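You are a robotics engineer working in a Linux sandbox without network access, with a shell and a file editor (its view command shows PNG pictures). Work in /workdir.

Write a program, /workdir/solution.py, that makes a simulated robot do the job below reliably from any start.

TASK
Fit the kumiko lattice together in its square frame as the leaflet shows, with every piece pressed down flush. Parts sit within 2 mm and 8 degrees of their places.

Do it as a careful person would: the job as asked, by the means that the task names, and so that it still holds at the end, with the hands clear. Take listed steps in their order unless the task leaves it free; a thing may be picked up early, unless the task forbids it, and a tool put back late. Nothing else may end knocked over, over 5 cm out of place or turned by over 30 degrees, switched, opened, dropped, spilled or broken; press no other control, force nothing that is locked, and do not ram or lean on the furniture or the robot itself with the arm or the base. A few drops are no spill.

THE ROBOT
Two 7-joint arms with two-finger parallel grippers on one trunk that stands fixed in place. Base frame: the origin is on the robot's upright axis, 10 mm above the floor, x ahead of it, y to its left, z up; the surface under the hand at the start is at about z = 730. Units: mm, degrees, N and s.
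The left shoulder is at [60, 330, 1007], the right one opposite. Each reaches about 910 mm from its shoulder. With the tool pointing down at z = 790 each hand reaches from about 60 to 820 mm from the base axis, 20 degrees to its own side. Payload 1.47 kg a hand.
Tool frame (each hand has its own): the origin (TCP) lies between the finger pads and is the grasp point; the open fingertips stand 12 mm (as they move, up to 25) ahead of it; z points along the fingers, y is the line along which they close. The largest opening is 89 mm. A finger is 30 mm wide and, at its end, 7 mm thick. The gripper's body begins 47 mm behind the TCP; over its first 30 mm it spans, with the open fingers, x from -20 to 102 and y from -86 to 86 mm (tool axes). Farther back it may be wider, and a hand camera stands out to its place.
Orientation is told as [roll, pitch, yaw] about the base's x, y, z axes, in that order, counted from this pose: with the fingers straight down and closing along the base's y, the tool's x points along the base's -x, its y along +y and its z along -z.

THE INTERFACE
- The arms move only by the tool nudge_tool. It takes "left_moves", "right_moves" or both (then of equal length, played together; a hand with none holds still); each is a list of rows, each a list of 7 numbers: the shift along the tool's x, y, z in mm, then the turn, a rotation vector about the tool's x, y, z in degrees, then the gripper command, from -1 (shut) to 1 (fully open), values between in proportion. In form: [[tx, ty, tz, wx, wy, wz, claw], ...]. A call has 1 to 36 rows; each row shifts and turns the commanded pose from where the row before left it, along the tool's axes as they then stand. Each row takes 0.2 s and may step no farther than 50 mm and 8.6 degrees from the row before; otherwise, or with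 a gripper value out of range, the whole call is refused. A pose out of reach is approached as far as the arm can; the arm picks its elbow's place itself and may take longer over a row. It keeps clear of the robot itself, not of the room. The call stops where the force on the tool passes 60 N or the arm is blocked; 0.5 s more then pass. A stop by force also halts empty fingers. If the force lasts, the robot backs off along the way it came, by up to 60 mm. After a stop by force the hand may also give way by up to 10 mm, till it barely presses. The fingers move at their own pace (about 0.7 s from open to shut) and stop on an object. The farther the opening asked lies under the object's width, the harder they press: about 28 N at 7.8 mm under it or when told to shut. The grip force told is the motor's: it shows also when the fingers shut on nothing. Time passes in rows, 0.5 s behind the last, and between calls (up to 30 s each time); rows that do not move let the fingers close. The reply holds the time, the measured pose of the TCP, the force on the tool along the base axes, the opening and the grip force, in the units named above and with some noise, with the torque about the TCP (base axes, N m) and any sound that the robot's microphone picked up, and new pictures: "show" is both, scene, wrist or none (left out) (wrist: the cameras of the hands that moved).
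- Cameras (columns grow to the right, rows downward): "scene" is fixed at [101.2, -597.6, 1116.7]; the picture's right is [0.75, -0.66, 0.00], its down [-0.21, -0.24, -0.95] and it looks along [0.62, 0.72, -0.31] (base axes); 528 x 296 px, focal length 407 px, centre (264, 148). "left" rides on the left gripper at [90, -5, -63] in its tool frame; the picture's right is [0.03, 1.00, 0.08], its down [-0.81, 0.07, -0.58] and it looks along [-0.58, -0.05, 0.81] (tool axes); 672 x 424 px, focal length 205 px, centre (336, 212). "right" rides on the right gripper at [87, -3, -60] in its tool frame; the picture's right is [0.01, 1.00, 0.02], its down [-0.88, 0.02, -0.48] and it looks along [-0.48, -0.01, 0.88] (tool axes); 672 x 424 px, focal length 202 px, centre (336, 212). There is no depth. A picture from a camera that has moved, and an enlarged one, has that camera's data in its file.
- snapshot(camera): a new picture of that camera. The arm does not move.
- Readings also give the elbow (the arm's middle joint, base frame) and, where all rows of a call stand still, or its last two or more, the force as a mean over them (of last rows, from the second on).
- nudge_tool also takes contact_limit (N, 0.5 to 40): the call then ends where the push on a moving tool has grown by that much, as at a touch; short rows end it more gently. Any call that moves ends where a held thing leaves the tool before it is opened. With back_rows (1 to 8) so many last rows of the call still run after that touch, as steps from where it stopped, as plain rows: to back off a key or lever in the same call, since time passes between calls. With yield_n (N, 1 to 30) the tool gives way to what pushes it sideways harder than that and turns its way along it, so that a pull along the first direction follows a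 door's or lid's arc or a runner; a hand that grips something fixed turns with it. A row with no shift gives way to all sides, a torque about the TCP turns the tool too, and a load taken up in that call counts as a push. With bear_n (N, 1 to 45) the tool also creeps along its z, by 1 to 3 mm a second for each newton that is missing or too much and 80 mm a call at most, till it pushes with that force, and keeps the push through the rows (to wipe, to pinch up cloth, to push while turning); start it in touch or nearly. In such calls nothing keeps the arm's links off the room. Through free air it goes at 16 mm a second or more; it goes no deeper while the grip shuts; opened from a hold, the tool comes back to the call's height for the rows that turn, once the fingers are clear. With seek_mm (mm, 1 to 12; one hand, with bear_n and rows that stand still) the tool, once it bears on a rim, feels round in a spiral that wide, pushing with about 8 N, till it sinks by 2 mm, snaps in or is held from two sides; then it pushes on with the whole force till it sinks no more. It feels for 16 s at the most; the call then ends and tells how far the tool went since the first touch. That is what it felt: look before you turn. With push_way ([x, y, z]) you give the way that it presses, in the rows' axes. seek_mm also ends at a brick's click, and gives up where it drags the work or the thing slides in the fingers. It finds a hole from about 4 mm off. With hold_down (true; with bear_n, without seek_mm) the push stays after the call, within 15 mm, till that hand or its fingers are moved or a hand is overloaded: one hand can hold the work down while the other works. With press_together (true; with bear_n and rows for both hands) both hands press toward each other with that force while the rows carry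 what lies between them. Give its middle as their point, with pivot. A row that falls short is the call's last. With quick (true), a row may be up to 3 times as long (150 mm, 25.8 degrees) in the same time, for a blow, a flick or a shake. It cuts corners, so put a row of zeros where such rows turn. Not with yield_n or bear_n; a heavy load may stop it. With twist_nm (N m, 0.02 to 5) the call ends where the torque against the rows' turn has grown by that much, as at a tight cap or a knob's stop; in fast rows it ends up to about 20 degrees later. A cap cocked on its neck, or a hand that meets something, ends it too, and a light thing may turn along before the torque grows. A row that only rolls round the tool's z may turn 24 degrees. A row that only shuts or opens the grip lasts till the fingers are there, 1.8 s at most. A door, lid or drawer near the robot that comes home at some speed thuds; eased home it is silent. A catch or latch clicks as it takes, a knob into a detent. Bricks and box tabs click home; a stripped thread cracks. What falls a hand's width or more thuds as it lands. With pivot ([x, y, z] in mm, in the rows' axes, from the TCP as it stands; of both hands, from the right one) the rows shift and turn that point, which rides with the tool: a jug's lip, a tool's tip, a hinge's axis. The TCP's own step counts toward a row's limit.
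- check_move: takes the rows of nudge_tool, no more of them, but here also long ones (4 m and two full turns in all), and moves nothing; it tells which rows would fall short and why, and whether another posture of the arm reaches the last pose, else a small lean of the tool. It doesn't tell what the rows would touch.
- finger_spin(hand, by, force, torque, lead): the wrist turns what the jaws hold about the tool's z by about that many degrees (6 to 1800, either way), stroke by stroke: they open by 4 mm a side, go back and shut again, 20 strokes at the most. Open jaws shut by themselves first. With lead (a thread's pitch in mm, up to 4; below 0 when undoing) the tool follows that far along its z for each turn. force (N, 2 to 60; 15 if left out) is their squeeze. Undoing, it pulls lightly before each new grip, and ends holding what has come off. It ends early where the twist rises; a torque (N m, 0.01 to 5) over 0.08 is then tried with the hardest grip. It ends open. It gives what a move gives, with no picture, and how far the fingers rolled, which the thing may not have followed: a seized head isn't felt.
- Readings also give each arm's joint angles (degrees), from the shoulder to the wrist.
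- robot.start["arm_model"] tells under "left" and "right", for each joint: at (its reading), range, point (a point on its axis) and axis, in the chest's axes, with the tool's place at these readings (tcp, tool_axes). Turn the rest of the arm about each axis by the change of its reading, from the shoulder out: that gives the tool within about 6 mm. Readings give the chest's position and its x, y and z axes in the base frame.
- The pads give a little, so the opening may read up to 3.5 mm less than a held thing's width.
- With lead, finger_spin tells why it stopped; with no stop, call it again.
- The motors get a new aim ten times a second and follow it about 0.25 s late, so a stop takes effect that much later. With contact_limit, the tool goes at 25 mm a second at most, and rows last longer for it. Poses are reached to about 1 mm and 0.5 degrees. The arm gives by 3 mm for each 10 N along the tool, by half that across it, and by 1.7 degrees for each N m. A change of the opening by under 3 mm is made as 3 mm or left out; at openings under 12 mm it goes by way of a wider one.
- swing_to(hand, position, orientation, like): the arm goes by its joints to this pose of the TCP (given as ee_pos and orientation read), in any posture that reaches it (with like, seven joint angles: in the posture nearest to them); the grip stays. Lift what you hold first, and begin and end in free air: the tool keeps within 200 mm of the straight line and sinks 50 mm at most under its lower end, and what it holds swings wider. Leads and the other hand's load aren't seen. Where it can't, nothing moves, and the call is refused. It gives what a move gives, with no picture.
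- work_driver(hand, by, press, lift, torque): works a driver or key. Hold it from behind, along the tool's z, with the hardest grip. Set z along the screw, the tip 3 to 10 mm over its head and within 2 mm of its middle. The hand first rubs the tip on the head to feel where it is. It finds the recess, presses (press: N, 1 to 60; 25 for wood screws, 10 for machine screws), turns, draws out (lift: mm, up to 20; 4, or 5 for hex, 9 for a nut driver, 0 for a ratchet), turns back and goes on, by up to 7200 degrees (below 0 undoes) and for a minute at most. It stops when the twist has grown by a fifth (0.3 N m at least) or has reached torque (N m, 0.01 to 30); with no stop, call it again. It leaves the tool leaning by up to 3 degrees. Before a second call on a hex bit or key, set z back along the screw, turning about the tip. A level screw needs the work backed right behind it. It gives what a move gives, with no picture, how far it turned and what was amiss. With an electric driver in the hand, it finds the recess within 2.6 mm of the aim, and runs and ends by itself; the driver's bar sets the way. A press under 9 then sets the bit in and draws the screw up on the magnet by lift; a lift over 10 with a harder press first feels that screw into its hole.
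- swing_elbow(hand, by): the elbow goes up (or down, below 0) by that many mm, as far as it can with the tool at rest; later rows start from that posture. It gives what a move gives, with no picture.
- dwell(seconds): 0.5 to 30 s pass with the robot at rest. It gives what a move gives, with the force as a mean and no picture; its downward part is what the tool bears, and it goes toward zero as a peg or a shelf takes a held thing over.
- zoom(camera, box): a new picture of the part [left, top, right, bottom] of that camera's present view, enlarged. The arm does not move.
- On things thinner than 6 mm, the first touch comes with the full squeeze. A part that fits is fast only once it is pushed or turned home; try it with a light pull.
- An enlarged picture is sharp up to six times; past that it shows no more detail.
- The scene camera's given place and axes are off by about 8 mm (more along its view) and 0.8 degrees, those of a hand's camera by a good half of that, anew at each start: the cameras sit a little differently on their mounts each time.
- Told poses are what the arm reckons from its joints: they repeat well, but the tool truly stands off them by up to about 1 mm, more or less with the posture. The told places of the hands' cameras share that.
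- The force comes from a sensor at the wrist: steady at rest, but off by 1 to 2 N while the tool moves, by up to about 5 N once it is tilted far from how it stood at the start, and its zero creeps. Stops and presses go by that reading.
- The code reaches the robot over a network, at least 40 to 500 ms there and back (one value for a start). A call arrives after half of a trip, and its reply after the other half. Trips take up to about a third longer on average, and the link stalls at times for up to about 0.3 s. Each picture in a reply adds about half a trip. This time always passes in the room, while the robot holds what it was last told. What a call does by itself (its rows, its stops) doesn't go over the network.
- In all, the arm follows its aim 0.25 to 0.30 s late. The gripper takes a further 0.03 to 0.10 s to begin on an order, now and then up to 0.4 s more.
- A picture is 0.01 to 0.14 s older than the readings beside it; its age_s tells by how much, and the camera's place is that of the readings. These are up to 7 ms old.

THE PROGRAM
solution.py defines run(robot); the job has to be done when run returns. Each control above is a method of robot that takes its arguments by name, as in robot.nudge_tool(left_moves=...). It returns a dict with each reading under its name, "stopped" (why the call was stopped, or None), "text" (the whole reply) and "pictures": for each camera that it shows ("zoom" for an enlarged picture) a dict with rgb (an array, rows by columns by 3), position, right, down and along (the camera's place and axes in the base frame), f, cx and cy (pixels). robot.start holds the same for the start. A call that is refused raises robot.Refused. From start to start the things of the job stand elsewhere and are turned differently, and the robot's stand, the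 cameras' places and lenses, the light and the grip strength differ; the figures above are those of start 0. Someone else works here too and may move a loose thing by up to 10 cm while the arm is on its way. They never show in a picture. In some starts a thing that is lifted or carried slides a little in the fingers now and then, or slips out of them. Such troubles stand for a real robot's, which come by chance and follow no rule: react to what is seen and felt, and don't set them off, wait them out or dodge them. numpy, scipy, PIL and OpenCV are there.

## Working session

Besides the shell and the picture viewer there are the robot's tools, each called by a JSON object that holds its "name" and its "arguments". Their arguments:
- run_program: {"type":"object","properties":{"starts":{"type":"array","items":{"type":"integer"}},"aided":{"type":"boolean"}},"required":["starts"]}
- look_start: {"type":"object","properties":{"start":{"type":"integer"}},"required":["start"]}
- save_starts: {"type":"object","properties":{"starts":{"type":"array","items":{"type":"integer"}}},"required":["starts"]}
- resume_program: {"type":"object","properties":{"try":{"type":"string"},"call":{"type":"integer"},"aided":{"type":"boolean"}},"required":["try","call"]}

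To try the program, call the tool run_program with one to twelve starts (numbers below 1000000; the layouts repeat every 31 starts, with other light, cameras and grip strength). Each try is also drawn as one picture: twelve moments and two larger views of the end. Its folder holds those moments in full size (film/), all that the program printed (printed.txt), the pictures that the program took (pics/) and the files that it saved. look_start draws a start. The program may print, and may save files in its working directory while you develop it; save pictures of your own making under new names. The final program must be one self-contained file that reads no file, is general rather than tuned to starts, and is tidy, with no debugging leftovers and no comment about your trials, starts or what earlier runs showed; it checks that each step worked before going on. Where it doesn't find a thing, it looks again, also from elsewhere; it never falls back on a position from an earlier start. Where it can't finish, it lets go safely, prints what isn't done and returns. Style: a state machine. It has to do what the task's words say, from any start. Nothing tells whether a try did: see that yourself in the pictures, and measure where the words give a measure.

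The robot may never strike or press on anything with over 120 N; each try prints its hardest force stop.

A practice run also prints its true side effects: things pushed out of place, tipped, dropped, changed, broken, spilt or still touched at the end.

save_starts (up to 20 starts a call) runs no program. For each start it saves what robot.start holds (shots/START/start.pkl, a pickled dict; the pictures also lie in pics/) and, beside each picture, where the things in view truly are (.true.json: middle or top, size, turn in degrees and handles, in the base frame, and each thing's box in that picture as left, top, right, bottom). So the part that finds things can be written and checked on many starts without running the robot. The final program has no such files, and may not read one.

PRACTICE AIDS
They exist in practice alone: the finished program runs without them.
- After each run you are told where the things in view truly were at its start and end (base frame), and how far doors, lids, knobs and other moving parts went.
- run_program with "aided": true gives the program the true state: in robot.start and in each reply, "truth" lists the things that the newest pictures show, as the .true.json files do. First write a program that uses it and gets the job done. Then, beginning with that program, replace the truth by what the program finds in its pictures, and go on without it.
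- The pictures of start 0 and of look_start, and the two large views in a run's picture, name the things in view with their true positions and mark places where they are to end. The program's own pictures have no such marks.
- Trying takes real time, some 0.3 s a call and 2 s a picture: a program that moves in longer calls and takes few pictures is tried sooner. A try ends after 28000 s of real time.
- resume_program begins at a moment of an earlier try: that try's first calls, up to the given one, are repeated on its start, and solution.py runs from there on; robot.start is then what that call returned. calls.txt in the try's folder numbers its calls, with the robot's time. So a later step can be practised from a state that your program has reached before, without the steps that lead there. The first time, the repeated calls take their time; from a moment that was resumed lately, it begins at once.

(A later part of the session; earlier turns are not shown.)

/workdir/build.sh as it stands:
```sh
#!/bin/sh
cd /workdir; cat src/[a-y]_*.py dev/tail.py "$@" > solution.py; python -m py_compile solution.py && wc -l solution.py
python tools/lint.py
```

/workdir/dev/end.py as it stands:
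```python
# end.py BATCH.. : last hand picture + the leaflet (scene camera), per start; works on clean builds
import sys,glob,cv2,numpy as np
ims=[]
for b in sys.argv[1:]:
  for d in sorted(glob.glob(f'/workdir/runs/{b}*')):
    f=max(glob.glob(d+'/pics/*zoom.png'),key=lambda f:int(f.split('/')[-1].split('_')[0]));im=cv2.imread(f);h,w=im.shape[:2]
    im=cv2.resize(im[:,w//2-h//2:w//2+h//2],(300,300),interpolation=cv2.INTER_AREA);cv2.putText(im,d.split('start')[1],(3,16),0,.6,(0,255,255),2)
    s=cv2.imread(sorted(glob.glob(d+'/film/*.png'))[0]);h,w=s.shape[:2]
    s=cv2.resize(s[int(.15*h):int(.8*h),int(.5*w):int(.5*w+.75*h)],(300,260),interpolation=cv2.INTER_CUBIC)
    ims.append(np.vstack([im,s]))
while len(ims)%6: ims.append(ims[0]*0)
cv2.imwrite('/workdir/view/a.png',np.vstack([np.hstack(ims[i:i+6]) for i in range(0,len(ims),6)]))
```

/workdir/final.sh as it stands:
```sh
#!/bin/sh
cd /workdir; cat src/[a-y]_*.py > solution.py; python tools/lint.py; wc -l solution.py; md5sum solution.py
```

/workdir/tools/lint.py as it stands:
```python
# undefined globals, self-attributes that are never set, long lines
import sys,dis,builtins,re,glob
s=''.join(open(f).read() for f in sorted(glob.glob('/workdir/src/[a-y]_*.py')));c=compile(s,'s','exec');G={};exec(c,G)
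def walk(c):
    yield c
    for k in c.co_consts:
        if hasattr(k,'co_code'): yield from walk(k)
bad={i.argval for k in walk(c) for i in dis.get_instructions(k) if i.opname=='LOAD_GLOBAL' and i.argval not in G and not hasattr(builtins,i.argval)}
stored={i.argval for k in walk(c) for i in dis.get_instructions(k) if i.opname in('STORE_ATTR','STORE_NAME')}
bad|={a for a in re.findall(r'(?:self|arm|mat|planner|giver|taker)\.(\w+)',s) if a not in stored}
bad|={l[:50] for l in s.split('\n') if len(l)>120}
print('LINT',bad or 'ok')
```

```bash
cd /workdir; sed -n 612,745p runs/039_start250/log.txt | sed 's/ q \[.*ey-\?[0-9]*//; s/, .push_way.: \[[^]]*\]//' | cut -c1-190
```

```text
[375]   . l nudge 2  t 1326.0 [611.2, 35.1, 813.5] [0.0, -0.2, -137.5] F [0.4, -0.4, -0.1] M [0.06, 0.08, 0.02] op 38.4 g 0.0  
[375] RES press -0.8
[375] STATE inspect left diamond
[376]   . l nudge 8  t 1328.6 [584.8, 11.9, 817.0] [0.2, 15.2, -137.6] F [0.3, -0.5, 0.2] M [0.05, 0.09, 0.04] op 88.8 g 0.1  
[377]     fit fit_lattice frame 15 moved [ 0.23 -0.04  0.7  -0.04  0.14 -0.1 ] sup 0.61
[377]     fit inspect diamond 1 moved [ 0.01 -0.27 -0.39  0.31 -0.09  0.26] sup 0.85
[377] RES inspect [ 0.01 -0.27 -0.39  0.31 -0.09  0.26] 0.85
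[377] STATE choose left diamond
[377] STATE approach right diamond
[377] plan L l0 d11 m0 c3.7 op 57.1 at [755.2 323.1 755.   -0.   -0.   79.3]
[378]   . l nudge 17  t 1333.4 [754.0, 324.5, 804.2] [0.0, 0.2, -55.7] F [-0.1, -0.1, -0.4] M [0.0, 0.01, 0.01] op 56.8 g 0.1  
[379]     fit refit diamond 1 moved [ 0.14 -0.36  0.21 -0.03  0.08 -0.2 ] sup 0.60
[379]     fit refit diamond 1 moved [ 0.14 -0.35  0.23 -0.11  0.15 -0.19] sup 0.60
[379] RES seen 0.60
[379] STATE grasp right diamond
[380]   . l nudge 2  t 1334.6 [755.9, 322.6, 800.7] [0.1, 0.2, -55.7] F [0.4, -0.2, 0.1] M [0.02, 0.1, 0.01] op 56.8 g 0.1  
[381]   . l nudge 3 {'contact_limit': 3.0} t 1335.9 [755.9, 323.4, 789.8] [-0.3, -0.2, -55.8] F [0.2, -0.2, -0.2] M [0.01, 0.05, 0.03] op 56.8 g 0.1  
[382]   . l nudge 8 {'contact_limit': 3.0} t 1338.1 [755.7, 323.4, 775.2] [0.0, -0.6, -55.8] F [0.4, -0.4, 0.1] M [0.04, 0.09, 0.03] op 56.8 g 0.0  
[383]   . l nudge 2  t 1339.4 [755.7, 323.4, 775.4] [0.1, -0.6, -55.8] F [0.4, -0.4, 0.1] M [0.04, 0.09, 0.03] op 48.4 g 27.9  
[384]   . l nudge 3  t 1340.6 [755.9, 323.7, 783.9] [0.1, -0.6, -55.8] F [0.4, -0.5, 0.0] M [0.07, 0.09, 0.02] op 48.4 g 27.4  
[384] STATE carry right diamond
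[385]   . l nudge 21  t 1345.4 [602.6, -89.7, 817.2] [-0.3, 0.0, -137.8] F [0.1, -0.4, -0.1] M [0.05, 0.05, 0.02] op 48.0 g 27.9  
[386]   . l nudge 3 {'contact_limit': 2.5} t 1346.6 [604.2, -88.5, 807.7] [-0.3, 0.0, -137.8] F [0.4, -0.5, 0.0] M [0.07, 0.08, 0.03] op 48.0 g 27.4  
[386] STATE line_up right diamond
[388]     fit fit_lattice frame 16 moved [-0.06 -0.11  0.04  0.08  0.15  0.15] sup 0.62
[388]     fit line_up diamond 1 moved [ 0.47 -0.14  2.92 -0.15  0.19  0.07] sup 0.61
[388]     fit line_up diamond 1 moved [0.68 0.08 6.24 0.03 0.03 0.07] sup 0.62
[388] held vs plan [ 0.55 -0.06  3.09 -0.15  0.19  0.07] off [ 0.17  0.63 25.29 -0.02  0.24 -0.17]
[388] STATE let_in right diamond
[389]   . l nudge 6  t 1348.9 [604.0, -89.4, 801.0] [0.0, 0.2, -137.8] F [0.4, -0.5, 0.1] M [0.06, 0.09, 0.03] op 48.0 g 28.4  
[390]   . l nudge 5 {'contact_limit': 2.5} t 1350.4 [603.9, -89.5, 796.9] [0.0, 0.2, -137.8] F [0.1, -0.6, 0.5] M [0.05, 0.06, 0.03] op 48.0 g 27.8 S 5 (left hand): TOUCH;  
[390] RES wiggle 1.6 from 14.5
[391]   . l nudge 35 {'bear_n': 2.5} t 1358.0 [603.9, -88.7, 797.0] [-0.4, -0.1, -137.2] F [0.4, -0.9, 0.8] M [0.06, 0.07, 0.01] op 48.0 g 27.9  
[391] RES wiggle 2.0 from 14.6
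[392]   . l nudge 35 {'bear_n': 2.5} t 1365.6 [604.4, -89.1, 796.8] [0.1, 0.3, -137.8] F [0.1, -0.2, 1.9] M [0.02, 0.06, 0.01] op 48.0 g 27.6  
[392] RES wiggle 2.5 from 14.4
[393]   . l nudge 35 {'bear_n': 2.5} t 1373.2 [603.7, -88.9, 797.0] [-0.2, 0.3, -137.5] F [0.4, -0.3, 0.4] M [0.02, 0.08, 0.02] op 48.0 g 27.3  
[393] RES sank to [-0.2   0.24 14.59  0.12 -0.04  0.13]
[393] STATE line_up right diamond
[395]     fit fit_lattice frame 16 moved [ 0.26  0.12  0.07 -0.03  0.2   0.04] sup 0.65
[395]     fit line_up diamond 1 moved [ 0.24 -0.12  0.26 -0.09 -0.23 -0.01] sup 0.57
[395]     fit line_up diamond 1 moved [ 0.26 -0.08  3.3  -0.06 -0.26 -0.01] sup 0.57
[395] held vs plan [ 0.78 -0.17  3.35 -0.24 -0.04  0.07] off [-0.29 -0.03 14.7   0.15 -0.31  0.08]
[395] STATE let_in right diamond
[396]   . l nudge 3 {'contact_limit': 2.5} t 1374.8 [604.1, -89.2, 796.9] [-0.2, 0.0, -137.7] F [0.2, -0.4, 0.3] M [0.04, 0.08, 0.01] op 48.0 g 27.4 S 3 (left hand): TOUCH;  
[396] RES wiggle 1.6 from 14.6
[397]   . l nudge 35 {'bear_n': 2.5} t 1382.4 [604.1, -88.8, 797.0] [-0.5, -0.2, -137.4] F [0.2, -0.3, 2.5] M [-0.02, 0.06, 0.0] op 48.0 g 27.7  
[397] RES wiggle 2.0 from 14.7
[398]   . l nudge 35 {'bear_n': 2.5} t 1390.0 [603.6, -88.7, 797.0] [-0.3, -0.1, -137.6] F [0.3, -0.2, 0.8] M [0.01, 0.06, 0.02] op 48.0 g 28.0  
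[398] RES wiggle 2.5 from 14.7
[399]   . l nudge 35 {'bear_n': 2.5} t 1397.6 [604.7, -89.1, 796.9] [-0.2, 0.2, -137.8] F [0.6, -0.2, 1.8] M [0.0, 0.05, 0.02] op 48.0 g 28.3  
[399] RES sank to [ 0.7  -0.21 14.61  0.08 -0.24 -0.22]
[399] STATE line_up right diamond
[401]     fit fit_lattice frame 16 moved [-0.16  0.02  0.   -0.04  0.17 -0.  ] sup 0.68
[401]     fit line_up diamond 1 moved [-0.34  0.    0.08  0.08 -0.19  0.01] sup 0.57
[401]     fit line_up diamond 1 moved [-0.33  0.01  3.1   0.11 -0.21  0.01] sup 0.57
[401] held vs plan [ 0.45 -0.17  3.43 -0.16 -0.23  0.08] off [ 0.52 -0.23 14.75  0.17 -0.4  -0.21]
[401] STATE let_in right diamond
[402]   . l nudge 3 {'contact_limit': 2.5} t 1399.7 [604.4, -88.8, 796.8] [0.0, -0.2, -137.5] F [0.6, 0.0, 0.9] M [0.02, 0.06, 0.04] op 48.0 g 27.7 S 3 (left hand): TOUCH;  
[402] RES wiggle 1.6 from 14.6
[403]   . l nudge 35 {'bear_n': 2.5} t 1407.2 [604.6, -88.9, 797.3] [-0.9, -0.3, -137.6] F [0.5, -0.7, 0.6] M [0.06, 0.04, 0.01] op 48.0 g 27.6  
[403] RES wiggle 2.0 from 15.1
[404]   . l nudge 35 {'bear_n': 2.5} t 1414.8 [604.0, -88.6, 797.0] [-0.3, -0.2, -137.4] F [0.6, -0.9, 0.8] M [0.03, 0.06, 0.02] op 48.0 g 27.7  
[404] RES wiggle 2.5 from 14.8
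[405]   . l nudge 35 {'bear_n': 2.5} t 1422.4 [604.3, -88.5, 797.1] [-0.3, 0.1, -137.9] F [0.5, -0.5, 0.5] M [0.05, 0.04, 0.03] op 48.0 g 28.1  
[405] RES sank to [ 0.05  0.35 14.95  0.17 -0.26 -0.31]
[405] STATE line_up right diamond
[405] TROUBLE letting the piece in did not succeed
[405] STATE recover right diamond
[406]   . l nudge 10 {'contact_limit': 8.0} t 1425.0 [604.1, -89.0, 826.8] [-0.4, 0.1, -137.9] F [0.3, -0.4, -0.2] M [0.04, 0.05, 0.02] op 48.0 g 28.1  
[407]   . l nudge 14  t 1428.3 [520.1, 220.5, 979.7] [0.2, 0.0, -179.6] F [0.2, -0.5, 0.0] M [0.06, 0.05, 0.02] op 48.0 g 27.4  
[408]   . l swing 0  t 1429.7 [409.7, 350.3, 1000.0] [0.1, 0.0, -179.8] F [0.5, -0.5, -0.1] M [0.07, 0.1, 0.02] op 48.0 g 27.8  
[409]   . l swing 0  t 1430.5 [409.8, 350.2, 1000.0] [0.1, 0.1, -179.9] F [0.4, -0.4, -0.1] M [0.06, 0.08, 0.02] op 48.0 g 27.9  
[410]   . r swing 0  t 1431.3 [409.9, -350.2, 1000.0] [-0.2, 0.1, -180.0] F [-0.4, 1.2, 0.9] M [-0.17, -0.05, -0.01] op 88.8 g 0.1  
[410] STATE choose right diamond
[410] STATE relay right diamond
[411]   . l nudge 15  t 1434.9 [535.4, 160.9, 797.3] [-0.5, -0.1, -135.2] F [0.5, -0.3, 0.0] M [0.04, 0.09, 0.02] op 48.0 g 27.1  
[412]   . l nudge 4 {'contact_limit': 2.5} t 1436.3 [536.2, 162.4, 783.6] [-0.1, 0.2, -135.2] F [0.2, -0.3, 0.1] M [0.04, 0.05, 0.02] op 48.0 g 27.4  
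[412] STATE set_down right diamond
[413]   . l nudge 12 {'contact_limit': 2.5} t 1438.4 [536.7, 161.3, 771.8] [-0.1, 0.2, -135.2] F [0.4, -0.4, 0.1] M [0.05, 0.06, 0.02] op 48.0 g 27.8 S 8 (left hand): TOUCH;  
[414]   . l nudge 2  t 1439.6 [536.7, 161.3, 771.8] [-0.5, -0.1, -135.2] F [0.4, -0.5, 0.1] M [0.06, 0.08, 0.02] op 52.4 g 0.1  
[415]   . l nudge 3  t 1440.8 [536.2, 161.3, 786.8] [-0.5, -0.1, -135.2] F [0.4, -0.4, -0.1] M [0.04, 0.09, 0.02] op 52.4 g 0.1  
[415] STATE choose right diamond
[415] STATE survey right diamond
[416]   . l nudge 13  t 1444.0 [519.3, 220.1, 979.0] [0.3, 0.3, -179.8] F [0.3, -0.4, 0.1] M [0.05, 0.06, 0.01] op 52.4 g 0.2  
[417]   . l swing 0  t 1446.0 [411.1, 348.6, 999.9] [-0.3, -0.1, -179.9] F [0.3, -0.3, 0.1] M [0.03, 0.06, 0.03] op 52.4 g 0.1  
[418]   . r nudge 11  t 1448.8 [465.3, -128.0, 985.8] [-0.1, 20.1, 179.8] F [-0.1, 1.1, 0.8] M [-0.15, 0.04, -0.08] op 88.8 g 0.1  
[420]   . r nudge 10  t 1451.4 [645.4, -128.8, 984.7] [0.0, 19.8, -179.7] F [-0.1, 1.3, 0.9] M [-0.19, 0.05, -0.09] op 88.8 g 0.1  
[422]   . r nudge 10  t 1454.1 [645.3, -338.4, 985.5] [0.0, 19.9, 179.9] F [-0.2, 1.4, 0.9] M [-0.2, 0.03, -0.09] op 88.8 g 0.1  
[424]   . r nudge 9  t 1456.6 [465.6, -338.4, 984.9] [0.1, 20.2, 179.9] F [0.0, 1.3, 0.8] M [-0.19, 0.06, -0.09] op 88.8 g 0.0  
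[426]   . r nudge 8  t 1458.9 [519.3, -220.2, 980.2] [0.1, 0.3, -179.9] F [-0.1, 1.1, 0.9] M [-0.16, 0.0, -0.01] op 88.8 g 0.0  
[427]   . r swing 0  t 1460.2 [409.3, -350.1, 999.5] [0.0, 0.0, 179.9] F [-0.5, 1.1, 0.8] M [-0.15, -0.06, 0.0] op 88.8 g 0.1  
[428]   . l nudge 11  t 1464.1 [463.8, 92.9, 986.4] [0.5, 19.9, -179.9] F [0.5, -0.6, 0.0] M [0.07, 0.08, 0.05] op 88.4 g 0.1  
[430]   . l nudge 10  t 1467.0 [646.1, 91.4, 986.8] [0.0, 20.2, 179.8] F [0.2, -0.5, 0.2] M [0.06, 0.05, 0.05] op 88.4 g 0.0  
[432]   . l nudge 10  t 1469.6 [644.5, 301.1, 985.8] [-0.1, 19.9, -179.9] F [0.4, -0.4, 0.2] M [0.05, 0.08, 0.04] op 88.4 g 0.1  
[434]   . l nudge 9  t 1472.1 [465.7, 301.5, 984.8] [-0.1, 19.9, -179.9] F [0.5, -0.3, 0.2] M [0.03, 0.09, 0.04] op 88.4 g 0.1  
[435]     fit fit_lattice frame 16 moved [-0.46  0.07  0.46  0.04  0.03 -0.  ] sup 0.80
[435] found 2 [('d', 0, 0.73), ('r', 0, 0.69)] [('d', 0, 0.08), ('d', 0, 0.05)]
[435] STATE choose right diamond
[435] STATE approach right diamond
[435] plan L l0 d11 m2 c3.9 op 57.1 at [536.7 161.9 755.3  -0.   -0.   -0.1]
[436]   . l nudge 13  t 1485.9 [544.7, 154.4, 805.2] [-0.1, 0.3, 134.9] F [0.6, -0.3, 0.1] M [0.04, 0.1, 0.02] op 57.6 g 0.1  
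[437]     fit refit diamond 1 moved [ 0.13 -0.33 -0.22 -0.04 -0.04  0.21] sup 0.70
[437]     fit refit diamond 1 moved [ 0.11 -0.32 -0.24 -0.14 -0.02  0.25] sup 0.70
[437] RES seen 0.70
[437] STATE grasp right diamond
[438]   . l nudge 2  t 1487.0 [543.6, 154.8, 800.6] [0.2, 0.0, 135.0] F [0.5, -0.3, 0.1] M [0.03, 0.09, 0.03] op 57.6 g 0.1  
[439]   . l nudge 3 {'contact_limit': 3.0} t 1488.2 [544.0, 154.7, 788.8] [0.2, -0.1, 134.9] F [0.5, -0.2, 0.1] M [0.02, 0.09, 0.03] op 57.6 g 0.0  
[440]   . l nudge 7 {'contact_limit': 3.0} t 1490.2 [543.9, 153.8, 775.3] [-0.2, 0.1, 135.3] F [0.4, -0.2, 0.1] M [0.02, 0.07, 0.02] op 57.6 g 0.1  
[441]   . l nudge 2  t 1491.3 [543.7, 153.8, 775.4] [-0.3, 0.1, 135.3] F [0.5, -0.2, 0.0] M [0.02, 0.08, 0.02] op 48.0 g 27.2  
[442]   . l nudge 4  t 1492.7 [543.5, 154.1, 783.7] [-0.3, 0.1, 135.3] F [0.4, -0.3, -0.1] M [0.04, 0.08, 0.02] op 48.0 g 28.1  
[442] STATE carry right diamond
[443]   . l nudge 20  t 1497.3 [596.7, -95.8, 818.8] [0.0, -0.1, 42.5] F [0.6, -0.2, 0.1] M [0.03, 0.1, 0.02] op 48.0 g 27.7  
[444]   . l nudge 3 {'contact_limit': 2.5} t 1498.5 [596.5, -95.9, 807.4] [0.0, -0.1, 42.5] F [0.5, -0.4, 0.0] M [0.05, 0.1, 0.03] op 48.0 g 27.6  
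[444] STATE line_up right diamond
[446]     fit fit_lattice frame 16 moved [-0.58  0.34 -0.04 -0.14 -0.12 -0.08] sup 0.69
[446]     fit line_up diamond 1 moved [ 0.45  0.01 -0.16 -0.11 -0.12  0.07] sup 0.61
[446]     fit line_up diamond 1 moved [ 0.42 -0.03  2.8  -0.14 -0.09  0.07] sup 0.61
[446] held vs plan [ 0.07 -0.36 -0.22 -0.11 -0.12  0.07] off [-0.43  0.29 21.54 -0.33 -0.17  0.16]
[446] STATE let_in right diamond
[447]   . l nudge 3  t 1500.2 [595.7, -95.8, 804.8] [0.0, 0.0, 42.5] F [0.4, -0.3, -0.2] M [0.03, 0.07, 0.02] op 48.0 g 27.6  
[448]   . l nudge 6 {'contact_limit': 2.5} t 1502.0 [596.4, -95.0, 797.3] [-0.7, 0.1, 42.0] F [0.4, -0.3, 0.0] M [0.03, 0.08, 0.03] op 48.0 g 28.1  
[448] RES sank to [-0.46 -0.34 11.4   0.31  0.18 -0.33]
[448] STATE release right diamond
[449]   . l nudge 2  t 1503.2 [596.5, -94.8, 796.5] [-0.6, 0.1, 42.0] F [0.5, -0.3, 0.1] M [0.03, 0.08, 0.03] op 52.4 g 0.1  
[450]   . l nudge 3  t 1504.4 [596.7, -95.9, 812.2] [-0.7, 0.1, 42.0] F [0.4, -0.2, 0.1] M [0.03, 0.07, 0.03] op 52.4 g 0.0  
[450] STATE press right diamond
[451]   . l nudge 2  t 1505.5 [596.2, -95.2, 811.5] [-0.7, 0.1, 42.0] F [0.6, -0.3, 0.1] M [0.04, 0.1, 0.02] op 38.4 g 0.1  
[452]   . l nudge 6  t 1507.3 [603.1, -88.4, 818.1] [0.0, -0.1, 42.0] F [0.6, -0.3, 0.0] M [0.05, 0.09, 0.03] op 38.4 g 0.0  
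[453]   . l nudge 10 {'contact_limit': 2.5} t 1509.9 [604.3, -88.6, 798.0] [0.0, -0.1, 42.0] F [0.6, -0.5, 0.3] M [0.06, 0.09, 0.04] op 38.4 g 0.2 S 10 (left hand): TOUCH;  
[454]   . l nudge 6 {'bear_n': 10.0} t 1511.7 [605.1, -89.4, 797.6] [-0.2, 0.0, 42.1] F [-1.7, 1.1, 10.5] M [0.13, 0.25, 0.03] op 38.8 g 1.4  
[455]   . l nudge 3  t 1512.9 [604.0, -88.5, 804.8] [0.0, -0.1, 42.0] F [0.4, -0.3, 0.1] M [0.04, 0.07, 0.03] op 38.4 g 0.1  
[456]   . l nudge 2  t 1513.8 [604.6, -89.7, 812.5] [0.0, -0.1, 42.0] F [0.4, -0.4, 0.0] M [0.05, 0.07, 0.03] op 38.4 g 0.1  
[456] RES press -0.3
```

```bash
cd /workdir/dev; python3 end.py 037
```

```text
(no output)
```

View /workdir/view/a.png

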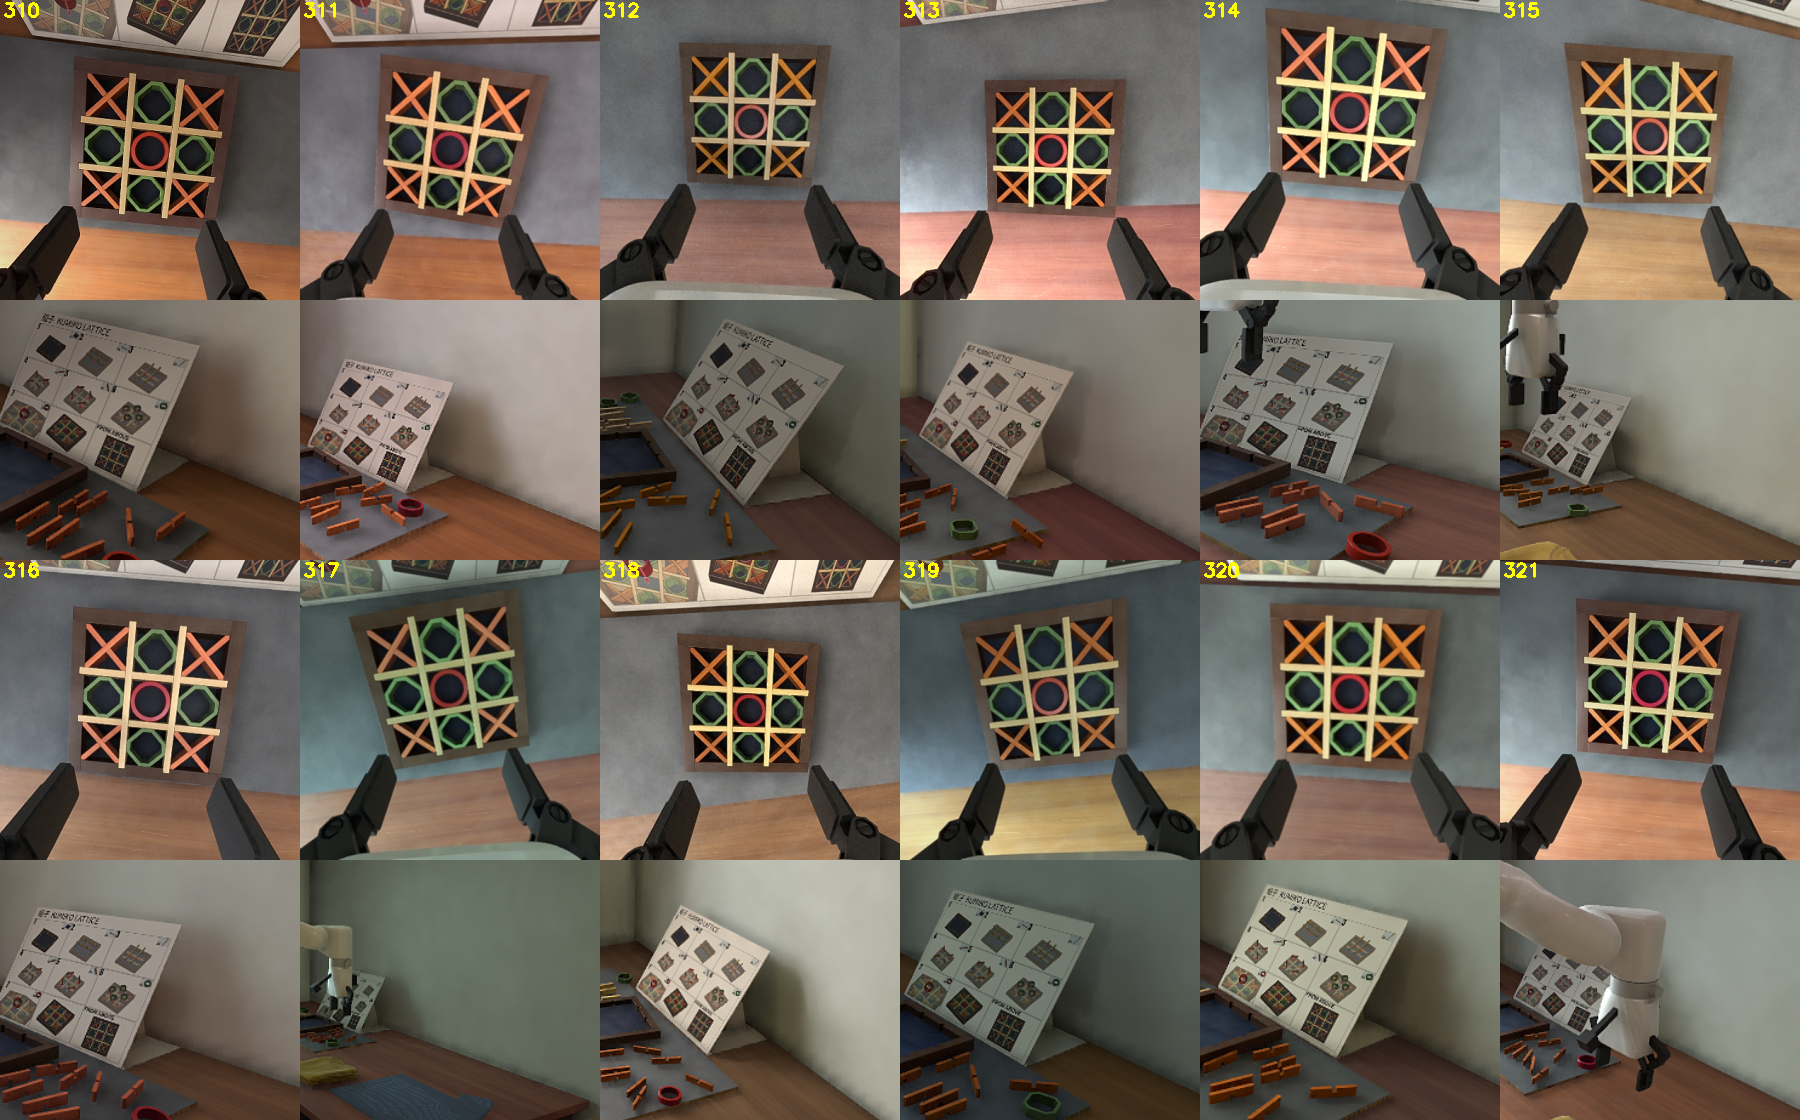

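```bash
cd /workdir; ./final.sh; cp solution.py /tmp/final_v4.py; ./build.sh
```

```text
LINT ok
1833 solution.py
5a5b9c5fe9dbdae4dc95df59807e99be  solution.py
1927 solution.py
LINT ok
```

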